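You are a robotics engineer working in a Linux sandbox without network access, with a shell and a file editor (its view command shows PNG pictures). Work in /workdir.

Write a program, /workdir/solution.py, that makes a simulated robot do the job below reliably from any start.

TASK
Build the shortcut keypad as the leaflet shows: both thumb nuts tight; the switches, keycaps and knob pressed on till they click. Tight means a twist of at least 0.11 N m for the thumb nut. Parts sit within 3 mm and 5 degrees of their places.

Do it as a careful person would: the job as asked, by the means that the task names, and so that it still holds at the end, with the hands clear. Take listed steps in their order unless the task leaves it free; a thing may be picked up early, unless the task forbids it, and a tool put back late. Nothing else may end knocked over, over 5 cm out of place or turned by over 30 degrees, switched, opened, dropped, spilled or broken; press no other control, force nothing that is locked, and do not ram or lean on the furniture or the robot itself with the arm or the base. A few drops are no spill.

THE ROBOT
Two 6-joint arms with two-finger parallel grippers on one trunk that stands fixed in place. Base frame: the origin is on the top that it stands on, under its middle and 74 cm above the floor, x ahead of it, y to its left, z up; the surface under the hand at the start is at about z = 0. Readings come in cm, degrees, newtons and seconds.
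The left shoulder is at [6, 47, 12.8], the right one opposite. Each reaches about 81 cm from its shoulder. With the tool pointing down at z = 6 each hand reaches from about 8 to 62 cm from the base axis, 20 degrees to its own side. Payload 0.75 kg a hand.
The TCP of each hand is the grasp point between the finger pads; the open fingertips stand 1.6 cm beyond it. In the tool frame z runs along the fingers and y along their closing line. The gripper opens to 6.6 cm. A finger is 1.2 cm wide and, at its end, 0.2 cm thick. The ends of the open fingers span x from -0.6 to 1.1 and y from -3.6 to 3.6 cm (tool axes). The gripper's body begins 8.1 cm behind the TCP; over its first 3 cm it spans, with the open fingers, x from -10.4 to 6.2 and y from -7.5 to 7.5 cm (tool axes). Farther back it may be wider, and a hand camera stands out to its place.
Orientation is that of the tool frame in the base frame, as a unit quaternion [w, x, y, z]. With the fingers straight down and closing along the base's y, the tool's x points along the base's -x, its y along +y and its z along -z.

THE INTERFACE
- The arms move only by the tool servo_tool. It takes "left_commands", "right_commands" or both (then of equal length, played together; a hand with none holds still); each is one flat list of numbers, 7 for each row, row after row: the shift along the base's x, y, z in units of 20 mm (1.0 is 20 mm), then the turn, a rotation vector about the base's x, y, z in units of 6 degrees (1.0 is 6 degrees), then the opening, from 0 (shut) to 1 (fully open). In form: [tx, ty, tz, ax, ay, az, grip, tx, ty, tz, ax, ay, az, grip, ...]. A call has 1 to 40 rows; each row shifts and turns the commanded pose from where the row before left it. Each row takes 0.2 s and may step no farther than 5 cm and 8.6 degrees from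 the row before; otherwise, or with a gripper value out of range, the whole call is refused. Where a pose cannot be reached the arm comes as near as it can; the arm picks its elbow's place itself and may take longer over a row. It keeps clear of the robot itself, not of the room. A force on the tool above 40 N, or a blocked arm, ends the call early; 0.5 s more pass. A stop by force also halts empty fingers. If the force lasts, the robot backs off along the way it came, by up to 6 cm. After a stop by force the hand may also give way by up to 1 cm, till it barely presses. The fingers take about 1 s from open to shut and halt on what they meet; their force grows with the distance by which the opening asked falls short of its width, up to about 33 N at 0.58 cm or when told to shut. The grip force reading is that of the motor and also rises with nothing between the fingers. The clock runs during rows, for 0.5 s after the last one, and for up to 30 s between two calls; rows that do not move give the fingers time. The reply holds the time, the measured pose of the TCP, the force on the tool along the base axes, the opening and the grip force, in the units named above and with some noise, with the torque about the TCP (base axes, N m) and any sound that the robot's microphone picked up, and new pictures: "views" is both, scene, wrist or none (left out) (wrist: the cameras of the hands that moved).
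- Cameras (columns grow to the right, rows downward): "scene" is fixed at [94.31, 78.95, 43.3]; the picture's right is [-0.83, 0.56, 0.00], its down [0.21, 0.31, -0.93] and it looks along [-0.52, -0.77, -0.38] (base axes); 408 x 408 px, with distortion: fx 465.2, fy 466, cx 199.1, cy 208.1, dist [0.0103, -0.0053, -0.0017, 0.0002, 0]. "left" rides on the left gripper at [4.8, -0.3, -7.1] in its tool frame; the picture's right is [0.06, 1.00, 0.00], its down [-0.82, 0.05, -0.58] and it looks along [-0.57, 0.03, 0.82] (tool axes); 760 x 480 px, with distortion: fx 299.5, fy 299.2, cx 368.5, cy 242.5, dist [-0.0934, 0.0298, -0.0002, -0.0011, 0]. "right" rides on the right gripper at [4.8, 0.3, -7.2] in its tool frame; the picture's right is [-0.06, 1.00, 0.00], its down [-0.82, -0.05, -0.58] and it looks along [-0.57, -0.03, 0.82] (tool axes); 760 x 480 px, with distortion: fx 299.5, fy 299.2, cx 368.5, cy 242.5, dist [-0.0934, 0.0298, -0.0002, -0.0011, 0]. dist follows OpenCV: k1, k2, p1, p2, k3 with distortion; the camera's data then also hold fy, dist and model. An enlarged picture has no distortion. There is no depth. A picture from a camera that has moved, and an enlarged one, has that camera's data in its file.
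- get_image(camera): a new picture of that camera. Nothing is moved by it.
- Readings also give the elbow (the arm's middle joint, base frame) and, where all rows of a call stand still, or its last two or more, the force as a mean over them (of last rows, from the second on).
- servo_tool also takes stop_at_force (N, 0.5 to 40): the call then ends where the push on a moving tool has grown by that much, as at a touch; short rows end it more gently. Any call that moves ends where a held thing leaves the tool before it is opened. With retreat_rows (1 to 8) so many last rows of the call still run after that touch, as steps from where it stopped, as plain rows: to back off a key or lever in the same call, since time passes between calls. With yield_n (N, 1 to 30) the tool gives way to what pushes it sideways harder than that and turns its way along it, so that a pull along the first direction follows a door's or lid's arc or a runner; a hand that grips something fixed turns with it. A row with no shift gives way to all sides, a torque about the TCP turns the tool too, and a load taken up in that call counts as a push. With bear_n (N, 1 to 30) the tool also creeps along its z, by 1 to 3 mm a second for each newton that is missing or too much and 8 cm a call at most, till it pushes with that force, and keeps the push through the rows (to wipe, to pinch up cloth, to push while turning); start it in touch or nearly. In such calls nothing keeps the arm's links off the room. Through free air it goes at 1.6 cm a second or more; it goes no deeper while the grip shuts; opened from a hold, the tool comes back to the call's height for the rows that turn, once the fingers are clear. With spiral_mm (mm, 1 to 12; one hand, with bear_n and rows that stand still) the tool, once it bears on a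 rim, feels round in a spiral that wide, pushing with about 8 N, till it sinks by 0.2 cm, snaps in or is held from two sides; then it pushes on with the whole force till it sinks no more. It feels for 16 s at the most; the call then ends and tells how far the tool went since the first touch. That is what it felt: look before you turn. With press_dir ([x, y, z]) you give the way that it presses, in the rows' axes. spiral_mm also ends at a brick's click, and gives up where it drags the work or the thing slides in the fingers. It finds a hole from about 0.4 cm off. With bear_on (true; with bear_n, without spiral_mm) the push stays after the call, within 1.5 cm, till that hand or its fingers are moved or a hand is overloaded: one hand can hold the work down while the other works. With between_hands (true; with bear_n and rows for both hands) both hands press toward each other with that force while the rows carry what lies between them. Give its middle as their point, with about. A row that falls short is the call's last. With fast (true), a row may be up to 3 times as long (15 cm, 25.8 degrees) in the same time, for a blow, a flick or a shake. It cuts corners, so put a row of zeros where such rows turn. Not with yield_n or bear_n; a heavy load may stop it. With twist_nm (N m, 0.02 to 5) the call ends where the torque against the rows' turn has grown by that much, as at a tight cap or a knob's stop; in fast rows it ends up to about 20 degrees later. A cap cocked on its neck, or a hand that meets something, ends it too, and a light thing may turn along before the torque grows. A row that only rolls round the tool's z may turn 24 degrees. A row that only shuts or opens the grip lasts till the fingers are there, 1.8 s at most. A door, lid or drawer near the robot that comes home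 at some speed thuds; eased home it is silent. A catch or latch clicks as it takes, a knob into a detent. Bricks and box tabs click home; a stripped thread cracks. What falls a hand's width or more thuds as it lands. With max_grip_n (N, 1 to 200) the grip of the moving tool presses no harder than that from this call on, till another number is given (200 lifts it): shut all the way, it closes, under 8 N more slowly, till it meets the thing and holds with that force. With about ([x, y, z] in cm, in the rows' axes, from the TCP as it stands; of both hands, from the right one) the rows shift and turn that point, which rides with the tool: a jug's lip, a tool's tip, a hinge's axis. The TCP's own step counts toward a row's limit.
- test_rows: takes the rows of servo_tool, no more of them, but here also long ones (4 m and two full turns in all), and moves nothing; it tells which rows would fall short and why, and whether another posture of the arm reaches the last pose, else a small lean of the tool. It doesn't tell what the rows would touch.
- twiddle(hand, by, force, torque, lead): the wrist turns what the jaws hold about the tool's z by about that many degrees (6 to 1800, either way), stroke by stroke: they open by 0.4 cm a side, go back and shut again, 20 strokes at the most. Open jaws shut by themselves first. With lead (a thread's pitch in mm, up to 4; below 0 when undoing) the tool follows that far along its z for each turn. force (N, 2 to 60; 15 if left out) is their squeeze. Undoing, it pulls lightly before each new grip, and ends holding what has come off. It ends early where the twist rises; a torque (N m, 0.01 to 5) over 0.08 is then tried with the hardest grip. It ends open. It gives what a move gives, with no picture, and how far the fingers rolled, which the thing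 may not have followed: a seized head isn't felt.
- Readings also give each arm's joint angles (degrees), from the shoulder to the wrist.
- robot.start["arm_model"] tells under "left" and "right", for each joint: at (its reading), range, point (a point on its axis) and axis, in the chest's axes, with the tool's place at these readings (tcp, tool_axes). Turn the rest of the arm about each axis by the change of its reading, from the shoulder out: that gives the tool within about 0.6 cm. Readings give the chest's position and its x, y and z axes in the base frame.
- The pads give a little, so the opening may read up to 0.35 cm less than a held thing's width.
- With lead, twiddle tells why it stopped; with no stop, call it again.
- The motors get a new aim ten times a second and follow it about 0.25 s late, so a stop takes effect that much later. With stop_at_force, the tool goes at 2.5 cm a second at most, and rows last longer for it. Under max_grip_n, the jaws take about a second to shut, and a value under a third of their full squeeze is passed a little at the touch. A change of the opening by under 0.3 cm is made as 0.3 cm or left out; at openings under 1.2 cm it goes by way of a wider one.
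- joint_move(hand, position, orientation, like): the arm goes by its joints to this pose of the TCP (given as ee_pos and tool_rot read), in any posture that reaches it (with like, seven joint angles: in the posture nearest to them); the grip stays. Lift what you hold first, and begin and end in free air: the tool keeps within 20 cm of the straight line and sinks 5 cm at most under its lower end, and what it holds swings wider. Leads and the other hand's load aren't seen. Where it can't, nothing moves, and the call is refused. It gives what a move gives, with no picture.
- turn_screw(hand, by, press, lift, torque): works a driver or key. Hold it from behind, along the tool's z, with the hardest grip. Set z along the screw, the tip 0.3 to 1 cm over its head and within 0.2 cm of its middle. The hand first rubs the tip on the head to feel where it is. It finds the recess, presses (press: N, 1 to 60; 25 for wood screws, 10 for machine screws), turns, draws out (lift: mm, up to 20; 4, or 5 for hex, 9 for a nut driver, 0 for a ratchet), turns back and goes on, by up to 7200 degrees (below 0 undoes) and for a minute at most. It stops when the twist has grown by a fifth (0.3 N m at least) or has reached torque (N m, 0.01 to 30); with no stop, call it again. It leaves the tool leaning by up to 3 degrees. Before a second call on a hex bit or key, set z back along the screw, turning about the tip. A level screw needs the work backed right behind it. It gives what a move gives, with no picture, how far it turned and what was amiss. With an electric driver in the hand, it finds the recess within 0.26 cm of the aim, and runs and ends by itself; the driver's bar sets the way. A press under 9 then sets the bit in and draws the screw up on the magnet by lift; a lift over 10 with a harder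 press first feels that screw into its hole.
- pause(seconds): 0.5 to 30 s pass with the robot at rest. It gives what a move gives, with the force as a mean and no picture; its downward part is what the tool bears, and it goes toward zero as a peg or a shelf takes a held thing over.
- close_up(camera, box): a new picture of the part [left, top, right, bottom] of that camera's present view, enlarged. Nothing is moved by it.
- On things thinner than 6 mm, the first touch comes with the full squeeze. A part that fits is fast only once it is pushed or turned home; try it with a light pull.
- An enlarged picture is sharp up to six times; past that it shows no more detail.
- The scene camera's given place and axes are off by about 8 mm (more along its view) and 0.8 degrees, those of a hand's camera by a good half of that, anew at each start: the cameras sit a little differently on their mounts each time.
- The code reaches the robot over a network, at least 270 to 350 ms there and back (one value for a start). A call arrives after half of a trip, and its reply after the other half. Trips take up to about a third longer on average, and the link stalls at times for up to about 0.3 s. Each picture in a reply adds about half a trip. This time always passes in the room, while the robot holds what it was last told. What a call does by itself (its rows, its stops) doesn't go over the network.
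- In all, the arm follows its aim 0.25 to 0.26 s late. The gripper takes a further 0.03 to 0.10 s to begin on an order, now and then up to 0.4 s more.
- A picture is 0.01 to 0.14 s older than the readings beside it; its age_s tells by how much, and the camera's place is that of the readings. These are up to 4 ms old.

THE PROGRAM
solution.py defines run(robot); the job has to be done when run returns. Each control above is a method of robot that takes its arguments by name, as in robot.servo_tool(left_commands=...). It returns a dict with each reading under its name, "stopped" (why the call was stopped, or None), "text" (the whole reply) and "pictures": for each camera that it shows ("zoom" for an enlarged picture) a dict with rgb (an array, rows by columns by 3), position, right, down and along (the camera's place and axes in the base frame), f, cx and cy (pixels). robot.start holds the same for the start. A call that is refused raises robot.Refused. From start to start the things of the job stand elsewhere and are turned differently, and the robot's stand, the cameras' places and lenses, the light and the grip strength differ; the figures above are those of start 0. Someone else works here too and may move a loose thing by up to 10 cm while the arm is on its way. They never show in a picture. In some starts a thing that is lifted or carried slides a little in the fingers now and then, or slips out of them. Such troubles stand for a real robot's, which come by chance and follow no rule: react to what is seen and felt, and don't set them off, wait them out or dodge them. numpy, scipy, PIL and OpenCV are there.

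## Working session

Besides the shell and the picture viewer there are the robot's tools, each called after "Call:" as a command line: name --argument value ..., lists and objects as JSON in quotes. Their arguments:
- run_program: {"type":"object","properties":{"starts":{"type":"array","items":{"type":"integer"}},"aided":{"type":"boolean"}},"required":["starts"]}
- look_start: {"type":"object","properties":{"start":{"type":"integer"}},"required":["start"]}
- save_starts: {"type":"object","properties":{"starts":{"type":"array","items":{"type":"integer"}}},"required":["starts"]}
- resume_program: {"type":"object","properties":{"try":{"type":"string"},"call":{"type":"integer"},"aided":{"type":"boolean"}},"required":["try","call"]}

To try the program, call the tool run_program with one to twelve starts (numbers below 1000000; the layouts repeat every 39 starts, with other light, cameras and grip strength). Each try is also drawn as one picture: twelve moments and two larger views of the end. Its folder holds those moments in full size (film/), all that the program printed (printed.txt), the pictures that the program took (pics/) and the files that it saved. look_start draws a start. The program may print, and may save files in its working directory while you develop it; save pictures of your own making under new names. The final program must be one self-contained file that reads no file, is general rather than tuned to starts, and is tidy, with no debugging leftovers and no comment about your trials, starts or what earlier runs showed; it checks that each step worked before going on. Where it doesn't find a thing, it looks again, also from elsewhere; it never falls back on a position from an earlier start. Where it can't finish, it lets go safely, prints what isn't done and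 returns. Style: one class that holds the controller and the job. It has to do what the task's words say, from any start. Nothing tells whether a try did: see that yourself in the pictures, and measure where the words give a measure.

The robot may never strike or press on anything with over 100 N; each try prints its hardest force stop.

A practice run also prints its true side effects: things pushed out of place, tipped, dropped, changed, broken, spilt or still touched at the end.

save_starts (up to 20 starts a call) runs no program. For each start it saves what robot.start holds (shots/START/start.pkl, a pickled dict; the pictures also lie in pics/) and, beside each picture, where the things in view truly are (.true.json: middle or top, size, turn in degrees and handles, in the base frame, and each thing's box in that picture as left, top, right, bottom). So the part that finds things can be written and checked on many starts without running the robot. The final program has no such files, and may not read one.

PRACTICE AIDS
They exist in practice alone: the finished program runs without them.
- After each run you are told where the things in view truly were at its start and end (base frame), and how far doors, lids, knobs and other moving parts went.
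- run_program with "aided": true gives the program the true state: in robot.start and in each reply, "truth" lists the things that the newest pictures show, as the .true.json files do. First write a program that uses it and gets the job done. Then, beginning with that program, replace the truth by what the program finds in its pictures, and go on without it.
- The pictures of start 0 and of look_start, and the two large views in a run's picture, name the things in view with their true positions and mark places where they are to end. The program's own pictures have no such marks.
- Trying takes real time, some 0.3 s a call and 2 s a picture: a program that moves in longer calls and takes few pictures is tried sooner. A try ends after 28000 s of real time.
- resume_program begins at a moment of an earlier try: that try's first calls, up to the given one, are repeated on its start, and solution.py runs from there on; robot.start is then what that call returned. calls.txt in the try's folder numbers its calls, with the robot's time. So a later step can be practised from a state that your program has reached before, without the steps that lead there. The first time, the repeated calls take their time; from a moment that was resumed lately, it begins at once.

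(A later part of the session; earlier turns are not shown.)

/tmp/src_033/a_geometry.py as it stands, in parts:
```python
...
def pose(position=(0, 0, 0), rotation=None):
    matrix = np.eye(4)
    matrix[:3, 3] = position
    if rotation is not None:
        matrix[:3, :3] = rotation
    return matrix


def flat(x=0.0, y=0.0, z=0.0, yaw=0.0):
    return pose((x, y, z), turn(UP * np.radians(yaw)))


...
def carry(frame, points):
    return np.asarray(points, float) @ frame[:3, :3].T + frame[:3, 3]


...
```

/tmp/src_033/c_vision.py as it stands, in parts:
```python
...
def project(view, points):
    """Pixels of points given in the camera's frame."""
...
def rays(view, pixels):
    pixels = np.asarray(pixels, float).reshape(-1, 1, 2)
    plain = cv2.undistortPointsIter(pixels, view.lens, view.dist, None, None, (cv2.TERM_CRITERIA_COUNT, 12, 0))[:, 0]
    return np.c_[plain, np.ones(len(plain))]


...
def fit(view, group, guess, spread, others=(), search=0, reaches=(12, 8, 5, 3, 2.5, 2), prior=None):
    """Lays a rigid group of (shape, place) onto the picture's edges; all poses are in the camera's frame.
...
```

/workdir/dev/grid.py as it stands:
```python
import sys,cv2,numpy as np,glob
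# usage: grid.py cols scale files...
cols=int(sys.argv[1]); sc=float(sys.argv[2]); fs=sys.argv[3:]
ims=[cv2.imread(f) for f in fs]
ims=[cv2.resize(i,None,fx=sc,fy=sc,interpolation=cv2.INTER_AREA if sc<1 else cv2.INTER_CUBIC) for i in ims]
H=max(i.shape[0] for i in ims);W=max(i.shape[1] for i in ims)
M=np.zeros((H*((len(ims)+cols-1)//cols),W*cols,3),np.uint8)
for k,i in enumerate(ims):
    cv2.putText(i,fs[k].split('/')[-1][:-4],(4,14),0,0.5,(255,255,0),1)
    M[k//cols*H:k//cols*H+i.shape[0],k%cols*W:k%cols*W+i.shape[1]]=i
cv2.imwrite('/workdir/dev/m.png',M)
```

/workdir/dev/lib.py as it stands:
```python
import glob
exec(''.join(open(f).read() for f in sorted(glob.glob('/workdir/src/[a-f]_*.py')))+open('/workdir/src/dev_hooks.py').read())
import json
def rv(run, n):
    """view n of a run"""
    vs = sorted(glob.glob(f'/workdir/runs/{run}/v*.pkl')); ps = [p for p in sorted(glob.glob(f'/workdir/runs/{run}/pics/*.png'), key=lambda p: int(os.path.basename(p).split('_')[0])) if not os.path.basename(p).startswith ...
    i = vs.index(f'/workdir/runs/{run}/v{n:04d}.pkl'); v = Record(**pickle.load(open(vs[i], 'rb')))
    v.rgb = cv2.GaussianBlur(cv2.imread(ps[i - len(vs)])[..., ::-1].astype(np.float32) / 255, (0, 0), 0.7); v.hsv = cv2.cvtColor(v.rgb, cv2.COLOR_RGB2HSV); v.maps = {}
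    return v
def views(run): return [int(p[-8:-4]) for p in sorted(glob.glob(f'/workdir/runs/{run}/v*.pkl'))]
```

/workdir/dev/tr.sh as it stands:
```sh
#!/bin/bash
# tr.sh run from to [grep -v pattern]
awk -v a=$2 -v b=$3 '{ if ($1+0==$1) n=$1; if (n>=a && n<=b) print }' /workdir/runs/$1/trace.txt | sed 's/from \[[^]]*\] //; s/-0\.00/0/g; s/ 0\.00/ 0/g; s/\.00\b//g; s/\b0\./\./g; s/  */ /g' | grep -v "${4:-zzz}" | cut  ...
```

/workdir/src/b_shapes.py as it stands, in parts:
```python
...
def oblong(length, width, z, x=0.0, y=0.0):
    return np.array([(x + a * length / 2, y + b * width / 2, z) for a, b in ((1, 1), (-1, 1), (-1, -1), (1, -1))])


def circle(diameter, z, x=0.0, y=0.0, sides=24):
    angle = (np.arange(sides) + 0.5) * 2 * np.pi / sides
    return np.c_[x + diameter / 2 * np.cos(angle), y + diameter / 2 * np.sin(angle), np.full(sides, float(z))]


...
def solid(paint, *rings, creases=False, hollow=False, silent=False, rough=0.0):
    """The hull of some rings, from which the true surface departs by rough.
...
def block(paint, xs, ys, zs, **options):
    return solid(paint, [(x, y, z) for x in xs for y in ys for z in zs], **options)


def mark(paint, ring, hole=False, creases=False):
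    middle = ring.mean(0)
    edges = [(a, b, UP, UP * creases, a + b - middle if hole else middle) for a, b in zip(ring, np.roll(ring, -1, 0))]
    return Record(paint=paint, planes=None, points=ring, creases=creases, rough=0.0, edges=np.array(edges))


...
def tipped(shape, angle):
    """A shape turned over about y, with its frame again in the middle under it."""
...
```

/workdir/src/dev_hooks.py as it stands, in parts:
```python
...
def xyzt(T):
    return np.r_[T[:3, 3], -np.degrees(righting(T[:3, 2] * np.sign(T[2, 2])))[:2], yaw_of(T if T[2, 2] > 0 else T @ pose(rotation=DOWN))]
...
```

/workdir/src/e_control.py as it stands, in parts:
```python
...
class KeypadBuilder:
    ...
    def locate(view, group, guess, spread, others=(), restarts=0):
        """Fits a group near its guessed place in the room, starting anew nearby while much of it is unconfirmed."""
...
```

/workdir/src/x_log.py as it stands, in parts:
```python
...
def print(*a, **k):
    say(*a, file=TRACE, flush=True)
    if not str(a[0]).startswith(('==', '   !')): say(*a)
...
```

View /workdir/dev/m.png

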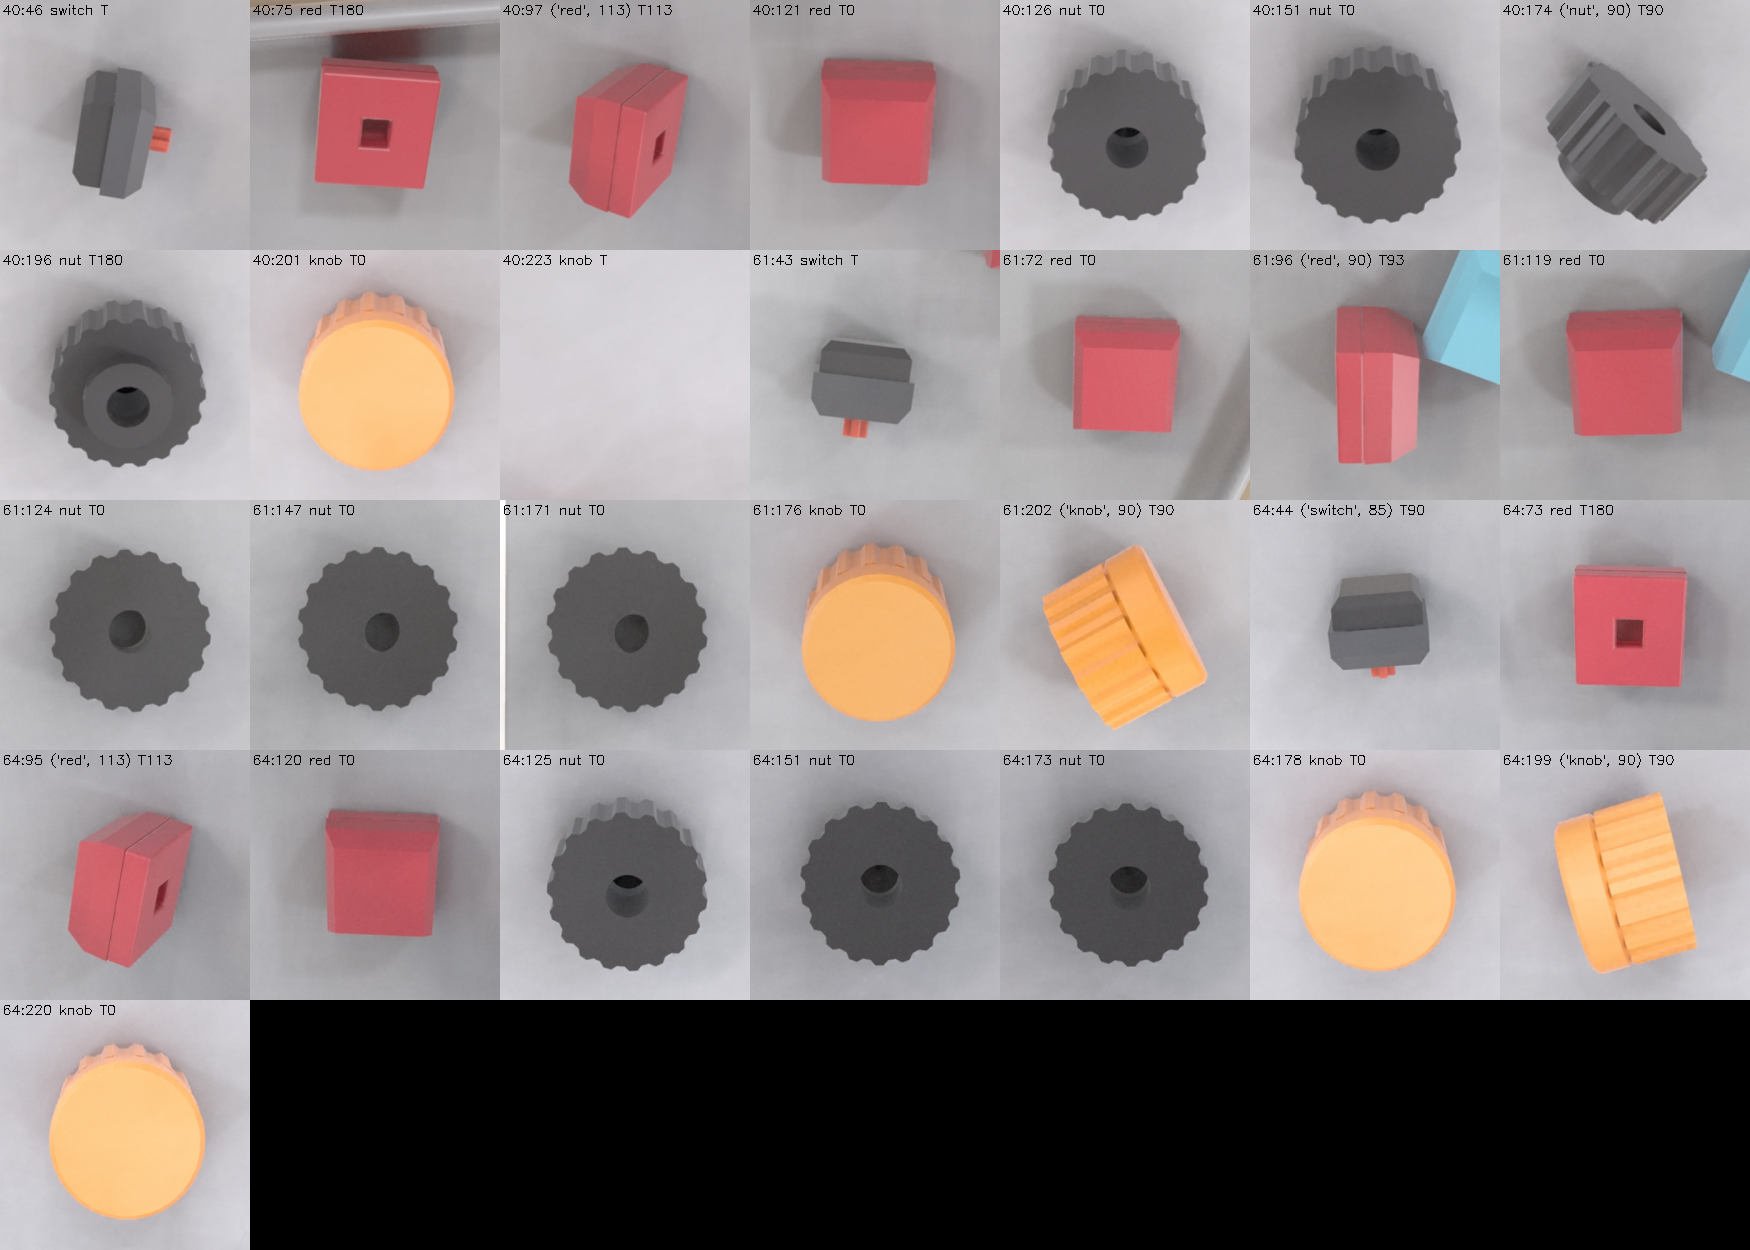

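```bash
cd /workdir; W=170 dev/tr.sh 034_start61 21 43 "fit" | cut -c1-170; W=170 dev/tr.sh 034_start61 196 206 "xx" | cut -c1-170 | tail -22
```

```text
 21 67.7 study left switch [50.84 22.02 .45 0 0 93.89] [0 0 0] -> (switch,[50.55 21.94 .49 0 0 96.72])
STUDY 21 0 switch true [50.6, 21.2, 1.2] 94.0 0 d [-.05 .74]
 21 67.7 tumble left switch [50.55 21.94 .49 0 0 96.72]
 21 67.7 pick left switch [50.55 21.94 .49 0 0 -173.28] [.95 0 1.65 0 32 0]
 23 81.8 > mv l [49.60 21.82 7.13 3.75 -31.78 -173.28] err [-.18 .25 -.33 .43 .55 -.10] F [3.1, -2.7, -.3] sp 10.4
 24 81.8 . level [51.98 21.08 0 0 0 99.57] twist [5.29 -3.22 -2.30] lift .90
 26 86.2 > mv l [49.85 23.25 4.09 5.34 -31.55 -170.40] err [.05 .06 .33 -.32 .07 .15] F [-1.0, .8, .8] sp 11.0
 29 89.8 > mv l [49.94 23.57 2.16 5.74 -31.48 -169.67] err [.04 .02 .01 .01 -.16 0] F [1.4, -1.3, 3.9] sp 11.1
 29 89.8 > st l [49.94 23.57 2.16 5.74 -31.48 -169.67] True F [1.4, -1.3, 3.9] sp 11.1
 30 91.2 clasp switch 1.46 F [1.7, -1.7, 6.9]
 31 93.7 > mv l [49.94 23.57 6.66 5.74 -31.48 -169.67] err [.08 .06 -.12 -.03 -.05 .11] F [1.4, -.6, -1.9] sp 11.1 load z 4.92
 32 93.7 . held switch True share .96 n 282 moved [-.23 .02 .05 -.07 .12 -.19] at [51.13 23.82 4.97 .27 .02 -169.67] true [50.8, 21.4, 5.7] 95.0 1 d [.33 2.42]
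 33 100.5 > mv l [50.84 22.48 6.05 -28 0 -90] err [.01 .16 -.01 .22 .24 .08] F [-.8, .3, -1.0] sp 10.7 load z 4.27
 34 100.5 . level [52.05 19.12 0 0 0 96.45] twist [6.71 -1.76 -2.41] lift -.89
 34 100.5 set_down left [50.85 21.68 1.29 -60.02 .36 -90.29]
 35 103.2 > mv l [50.84 22.48 3.75 -28 0 -90] err [.09 -.07 -.10 -.01 -.15 .02] F [1.5, -.6, -1.5] sp 11.2 load z 1.88
 35 103.2 > st l [50.84 22.48 3.55 -28 0 -90] True F [1.5, -.6, -1.5] sp 11.2
 36 105.3 > mv l [50.84 22.48 2.90 -28 0 -90] err [-.01 -.01 .11 .06 -.42 -.08] F [2.4, -.2, 3.8] sp 11.4 load z 1.24
 36 105.3 release left 4
 38 109.3 > mv l [50.80 22.48 6.85 -27.93 -.19 -90.18] err [-.03 .11 -.14 .08 .39 -.15] F [7.1, -1.4, -.4] sp 10.6
== state 38 switch 1 t 109.3
 38 109.3 find_part left switch
 39 117.6 > mv l [50.84 19.88 16.39 -20 0 90] err [.05 -.02 -.30 -.03 -.24 .20] F [-5.5, .8, -3.0] sp 5.3
 40 117.6 spot_part view switch [50.84 22.02 .20] 22 -> [49.86 22.79 .45 0 0 92.83]
 40 117.6 choose_grasp left switch [49.86 22.79 .45 0 0 92.83] () -> ([49.86 22.79 .45 0 0 92.83],[.33 0 2.15 0 0 0])
 41 124.0 > mv l [49.84 23.12 6.60 0 0 92.83] err [.14 -.12 .27 -.26 -.34 -.07] F [2.9, -1.1, .1] sp 7.5
 42 124.0 . level [51.70 19.58 0 0 0 96.97] twist [6.75 -3.67 -2.30] lift -.15
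 42 124.0 spot_part view switch [49.86 22.79 .45] 2.50 -> None
Setback 43 switch what looked like the key switch is something else
 43 124.0 recover
 201 511.3 . fit knob [56.01 22.61 .42 .02 .04 93.94] share .42 n 11 true [55.8, 21.9, 1.6] -55.0 90 d [.21 .71]
 201 511.3 . fit knob@90 [55.93 22.58 .38 .03 -.04 -142.78] share 1 n 40 true [55.8, 21.9, 1.6] -55.0 90 d [.13 .68]
 201 511.3 . fit knob@90 [55.95 22.58 .42 0 0 37.28] share 1 n 40 true [55.8, 21.9, 1.6] -55.0 90 d [.15 .68]
 201 511.3 spot_part view knob [55.52 22.21 .45] 2.50 -> [55.94 22.56 .45 0 0 93.94]
 202 511.3 . fit knob [56.16 22.77 .39 .90 -.52 93.94] share .42 n 63 true [55.8, 21.9, 1.6] -55.0 90 d [.36 .87]
 202 511.3 . fit knob@90 [55.90 22.59 .37 -.01 -.04 -143.04] share 1 n 154 true [55.8, 21.9, 1.6] -55.0 90 d [.10 .69]
 202 511.3 . fit knob@90 [55.90 22.59 .37 -.03 -.06 -142.88] share 1 n 154 true [55.8, 21.9, 1.6] -55.0 90 d [.10 .69]
 202 511.3 . fit knob@90 [55.90 22.60 .36 -.01 -.07 -142.67] share .99 n 151 true [55.8, 21.9, 1.6] -55.0 90 d [.10 .70]
 202 511.3 . fit knob@90 [55.97 22.63 .37 .50 -1.71 36.26] share 1 n 155 true [55.8, 21.9, 1.6] -55.0 90 d [.17 .73]
 202 511.3 . fit knob@90 [55.96 22.64 .36 .91 -1.42 36.44] share 1 n 154 true [55.8, 21.9, 1.6] -55.0 90 d [.16 .74]
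 202 511.3 . fit knob@90 [55.90 22.60 .36 -.18 .20 37.60] share .99 n 153 true [55.8, 21.9, 1.6] -55.0 90 d [.10 .70]
 202 511.3 study left knob [55.52 22.21 .45 0 0 93.94] [.87 .50 0] -> ..
STUDY 202 1 ('knob', 90) true [55.8, 21.9, 1.6] -55.0 90 d [.17 .73]
 202 511.3 tumble left (knob,90) [55.97 22.63 .37 0 0 -143.74]
 202 511.3 pick left (knob,90) [55.97 22.63 .37 0 0 -143.74] [.92 0 2.03 0 32 0]
 204 524.0 > mv l [55.23 22.09 7.40 18.93 -25.80 -143.74] err [-.19 .09 -.27 .70 .74 .06] F [-5.6, 4.5, -3.0] sp 6.8
 205 524.0 . fit tray [51.73 19.62 -.12 .60 -1.46 98.40] share .98 n 104 true [52.1, 18.7, .6] 94.0 0 d [-.37 .92]
 205 524.0 . level [51.55 19.55 0 0 0 98.40] twist [5.84 -2.45 -2.38] lift -.38
Setback 205 knob the knob is not where it was expected
 205 524.0 recover
 206 526.9 > mv l [55.04 22.18 10 18.94 -23.67 -144.08] err [-.06 -.20 .13 -.10 .12 -.26] F [-7.0, 6.5, -3.3] sp 5.7
== state 206 end t 526.9
```

```bash
cd /workdir/dev; cat > t57.py <<'E'
from lib import *
def model(w0,w1,z1,w2=1.39):
    return [solid('dark', oblong(w0,w0,0), oblong(w1,w1,z1), oblong(w1,w1,0.5),creases=True),
            solid('dark', oblong(1.558, 1.558, 0.5), oblong(1.558, 1.558, 0.834), oblong(1.243, 1.243, 1.105), creases=True),
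            mark('red', oblong(0.72, 0.72, 1.13)), block('red', (-0.2, 0.2), (-0.2, 0.2), (1.1, 1.5), silent=True)]
ims=[]
for run,n in (('034_start40',46),('034_start61',43),('034_start64',44)):
    v=rv(run,n); ray=v.pose[:3,:3]@rays(v,[v.size/2])[0]; eye=v.pose[:3,3]; p=eye+ray*(1.15-eye[2])/ray[2]
    g=[(tipped(model(1.1,1.39,.27),90),np.eye(4))]
    fs=[KeypadBuilder.locate(v,g,flat(*p[:2],.45,y),(.4,.4,.3,3,3,15)) for y in range(0,360,30)]
    f=max(fs,key=lambda f:f.share); print(run,f.share,f.count,xyzt(f.place))
    res=[]
    for w0 in (.95,1.0,1.05,1.1,1.15,1.2):
      for w1 in (1.35,1.39):
        for z1 in (.15,.2,.25,.3,.35):
            h=fit(v,[(tipped(model(w0,w1,z1),90),np.eye(4))],f.pose,np.array((.3,.3,.3,3,3,5)),v.blockers,0,(5,3,2)); res.append((round(h.share,2),h.count,w0,w1,z1))
    print(sorted(res)[::-1][:5])
    c=project(v,carry(f.pose,[(0,0,.75)]))[0]; r=int(1.4*v.lens[0,0]/f.pose[2,3]); s=250/r
    im=cv2.warpAffine((v.rgb**0.5*255).astype(np.uint8)[...,::-1],np.array([[s,0,250-c[0]*s],[0,s,250-c[1]*s]]),(500,500),flags=cv2.INTER_CUBIC)
    for p,gd,cr in zip(f.samples.at,f.samples.good,f.samples.crease): cv2.circle(im,tuple(((p-c)*s+250).astype(int)),1 if cr else 3,(0,255,255) if gd else (0,0,255),-1)
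    ims.append(im)
cv2.imwrite('m.png',np.hstack(ims))
E
python3 t57.py
```

```text
034_start40 0.7962962962962963 128 [ 46.09  25.44   0.73   2.61  -1.33 176.69]
[(np.float64(0.95), 162, 1.15, 1.39, 0.15), (np.float64(0.95), 133, 1.1, 1.39, 0.15), (np.float64(0.9), 156, 1.2, 1.39, 0.15), (np.float64(0.9), 124, 1.05, 1.39, 0.15), (np.float64(0.88), 146, 1.15, 1.39, 0.2)]
034_start61 0.48214285714285715 113 [50.06 22.85  0.49 -0.09  1.28 90.51]
[(np.float64(0.52), 104, 1.05, 1.39, 0.15), (np.float64(0.52), 102, 1.0, 1.39, 0.15), (np.float64(0.51), 117, 1.0, 1.39, 0.35), (np.float64(0.51), 109, 1.1, 1.39, 0.15), (np.float64(0.51), 109, 0.95, 1.35, 0.3)]
034_start64 0.7837837837837838 151 [52.85 37.21  0.5  -2.3   0.07 90.64]
[(np.float64(0.93), 168, 1.1, 1.39, 0.15), (np.float64(0.93), 163, 1.05, 1.39, 0.15), (np.float64(0.92), 165, 1.2, 1.39, 0.15), (np.float64(0.92), 160, 1.0, 1.39, 0.15), (np.float64(0.91), 154, 0.95, 1.39, 0.15)]
```

View /workdir/dev/m.png

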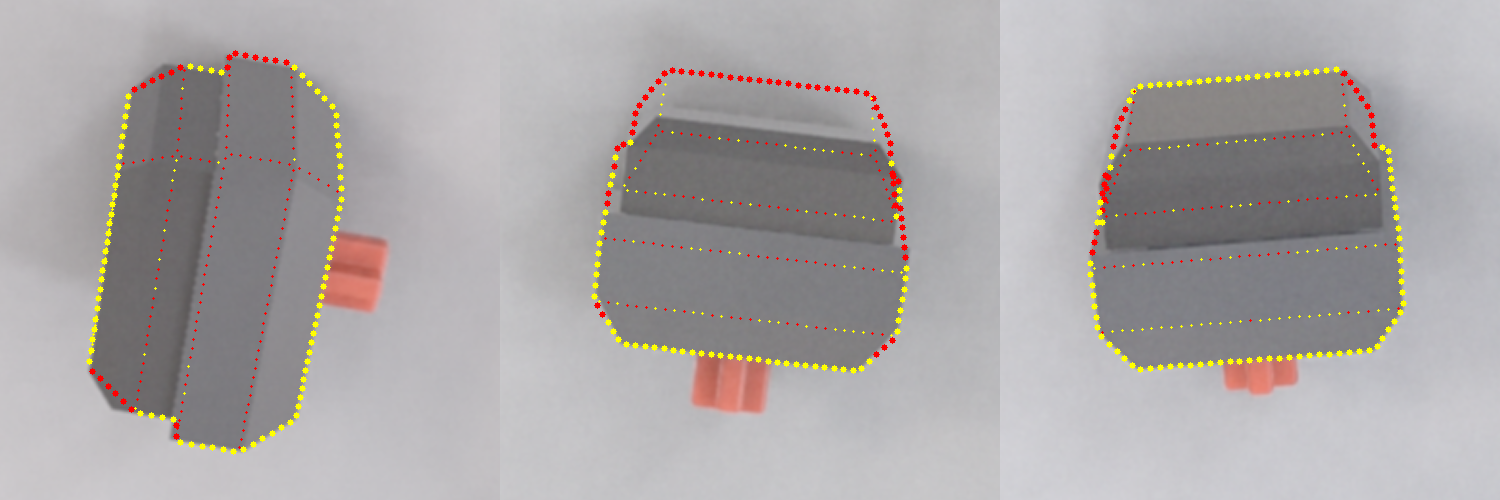

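```bash
cd /workdir; python3 dev/grid.py 2 1 runs/034_start61/v0205.jpg runs/034_start40/v0222.jpg runs/034_start40/v0220.jpg runs/034_start64/v0046.jpg; W=170 dev/tr.sh 034_start40 213 224 "xx" | cut -c1-170 | grep -v "share .[3-6]" | tail -22
```

```text
 213 512.3 . level [48.24 23.79 0 0 0 94.58] twist [3.54 -.67 1.12] lift -.40
 213 512.3 set_down left [52.47 30.76 1.61 -13.04 48.28 -164.85]
 214 515.4 > mv l [53.05 30.93 4.08 -4.66 17.39 -165] err [.04 -.02 -.01 .18 .04 -.07] F [1.5, -.6, .2] sp 3.4 load z 2.30
 214 515.4 > st l [53.05 30.93 3.88 -4.66 17.39 -165] True F [1.5, -.6, .2] sp 3.4
 215 517.4 > mv l [53.05 30.93 3.23 -4.66 17.39 -165] err [-.07 -.09 .08 -.08 .22 -.04] F [4.8, -.6, 3.7] sp 3.5 load z 1.54
 215 517.4 release left 4
 217 521.2 > mv l [52.96 30.86 7.26 -4.74 17.60 -164.93] err [.01 .06 -.33 .14 .50 -.13] F [2.2, -.5, -1.9] sp 2.7
== state 217 knob 1 t 521.2
 217 521.2 find_part left knob
 219 532.4 > mv l [52.87 28.74 16.39 -20 0 90] err [-.18 -.08 .36 -.29 .03 .03] F [3.1, -1.1, 2.2] sp 6.1
 220 532.4 . fit knob [52.24 30.81 .16 .09 .02 94.15] share 1 n 26 true [52.1, 30.5, 1.3] 81.0 0 d [.14 .31]
 220 532.4 . fit knob@180 [52.24 30.80 .15 .09 .02 94.15] share 1 n 26 true [52.1, 30.5, 1.3] 81.0 0 d [.14 .30]
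 220 532.4 spot_part view knob [52.87 30.88 .20] 22 -> [52.24 30.76 .45 0 0 94.15]
 220 532.4 choose_grasp left knob [52.24 30.76 .45 0 0 94.15] () -> ([52.24 30.76 .45 0 0 94.15],[-.33 0 1.95 0 0 180])
 221 541.1 > mv l [52.27 30.43 6.40 0 0 -85.85] err [-.08 -.12 .23 .19 .09 -.03] F [9.6, -4.1, 2.1] sp 8.3
 222 541.1 . fit tray [48.20 23.98 -.44 .32 1.21 94.99] share .94 n 118 true [48.1, 23.8, .6] 94.0 0 d [.10 .18]
 222 541.1 . level [48.35 23.94 0 0 0 94.99] twist [3.63 -1.92 1.15] lift .08
 222 541.1 spot_part view knob [52.24 30.76 .45] 2.50 -> None
Setback 223 knob what looked like the knob is something else
 223 541.1 recover
 224 544.3 > mv l [52.19 30.31 10 -.13 -1.12 -85.88] err [-.07 .14 -.10 .25 .10 .01] F [-3.1, 1.4, -2.6] sp 7.6
== state 224 end t 544.3
```

View /workdir/dev/m.png

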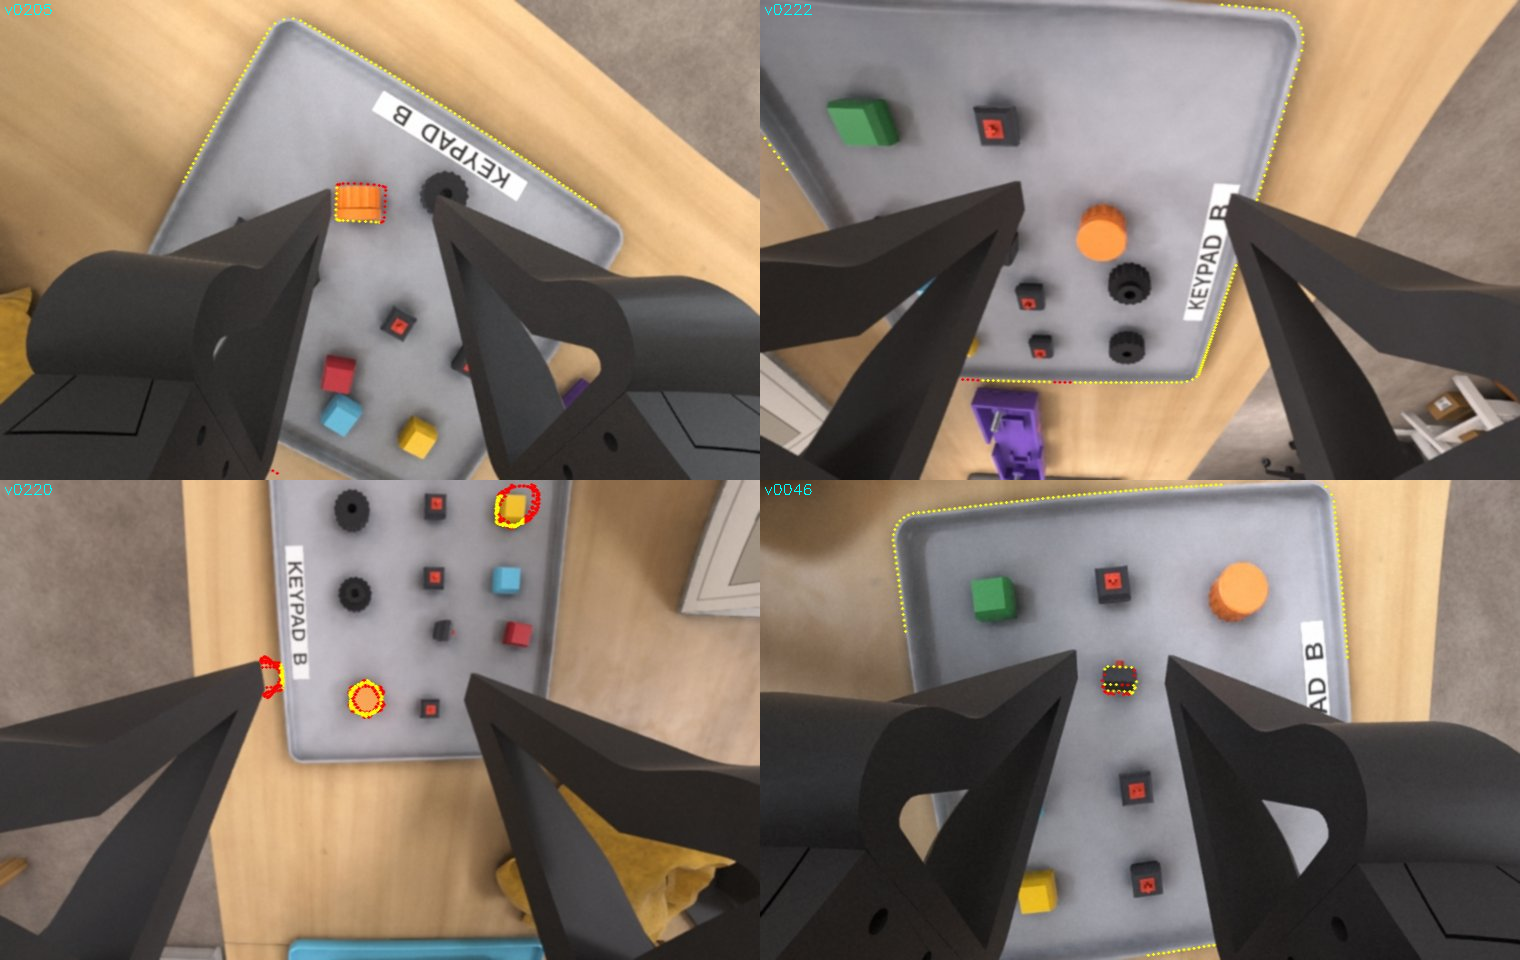

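```bash
cd /workdir; wc -l src/*.py; cat dev/mk.sh
```

```text
  128 src/a_geometry.py
  120 src/b_shapes.py
  225 src/c_vision.py
   73 src/d_layout.py
   59 src/dev_hooks.py
  331 src/e_control.py
  754 src/f_job.py
  101 src/x_log.py
 1791 total
#!/bin/bash
# usage: mk.sh ['python lines']  -> solution.py with dev hooks ;  mk.sh final -> clean file
cd /workdir/src
if [ "$1" = final ]; then cat [a-f]_*.py > ../solution.py; else (cat [a-f]_*.py dev_hooks.py x_log.py; printf '%s\n' "$@") > ../solution.py; fi
python3 -m py_compile ../solution.py && wc -l ../solution.py
```

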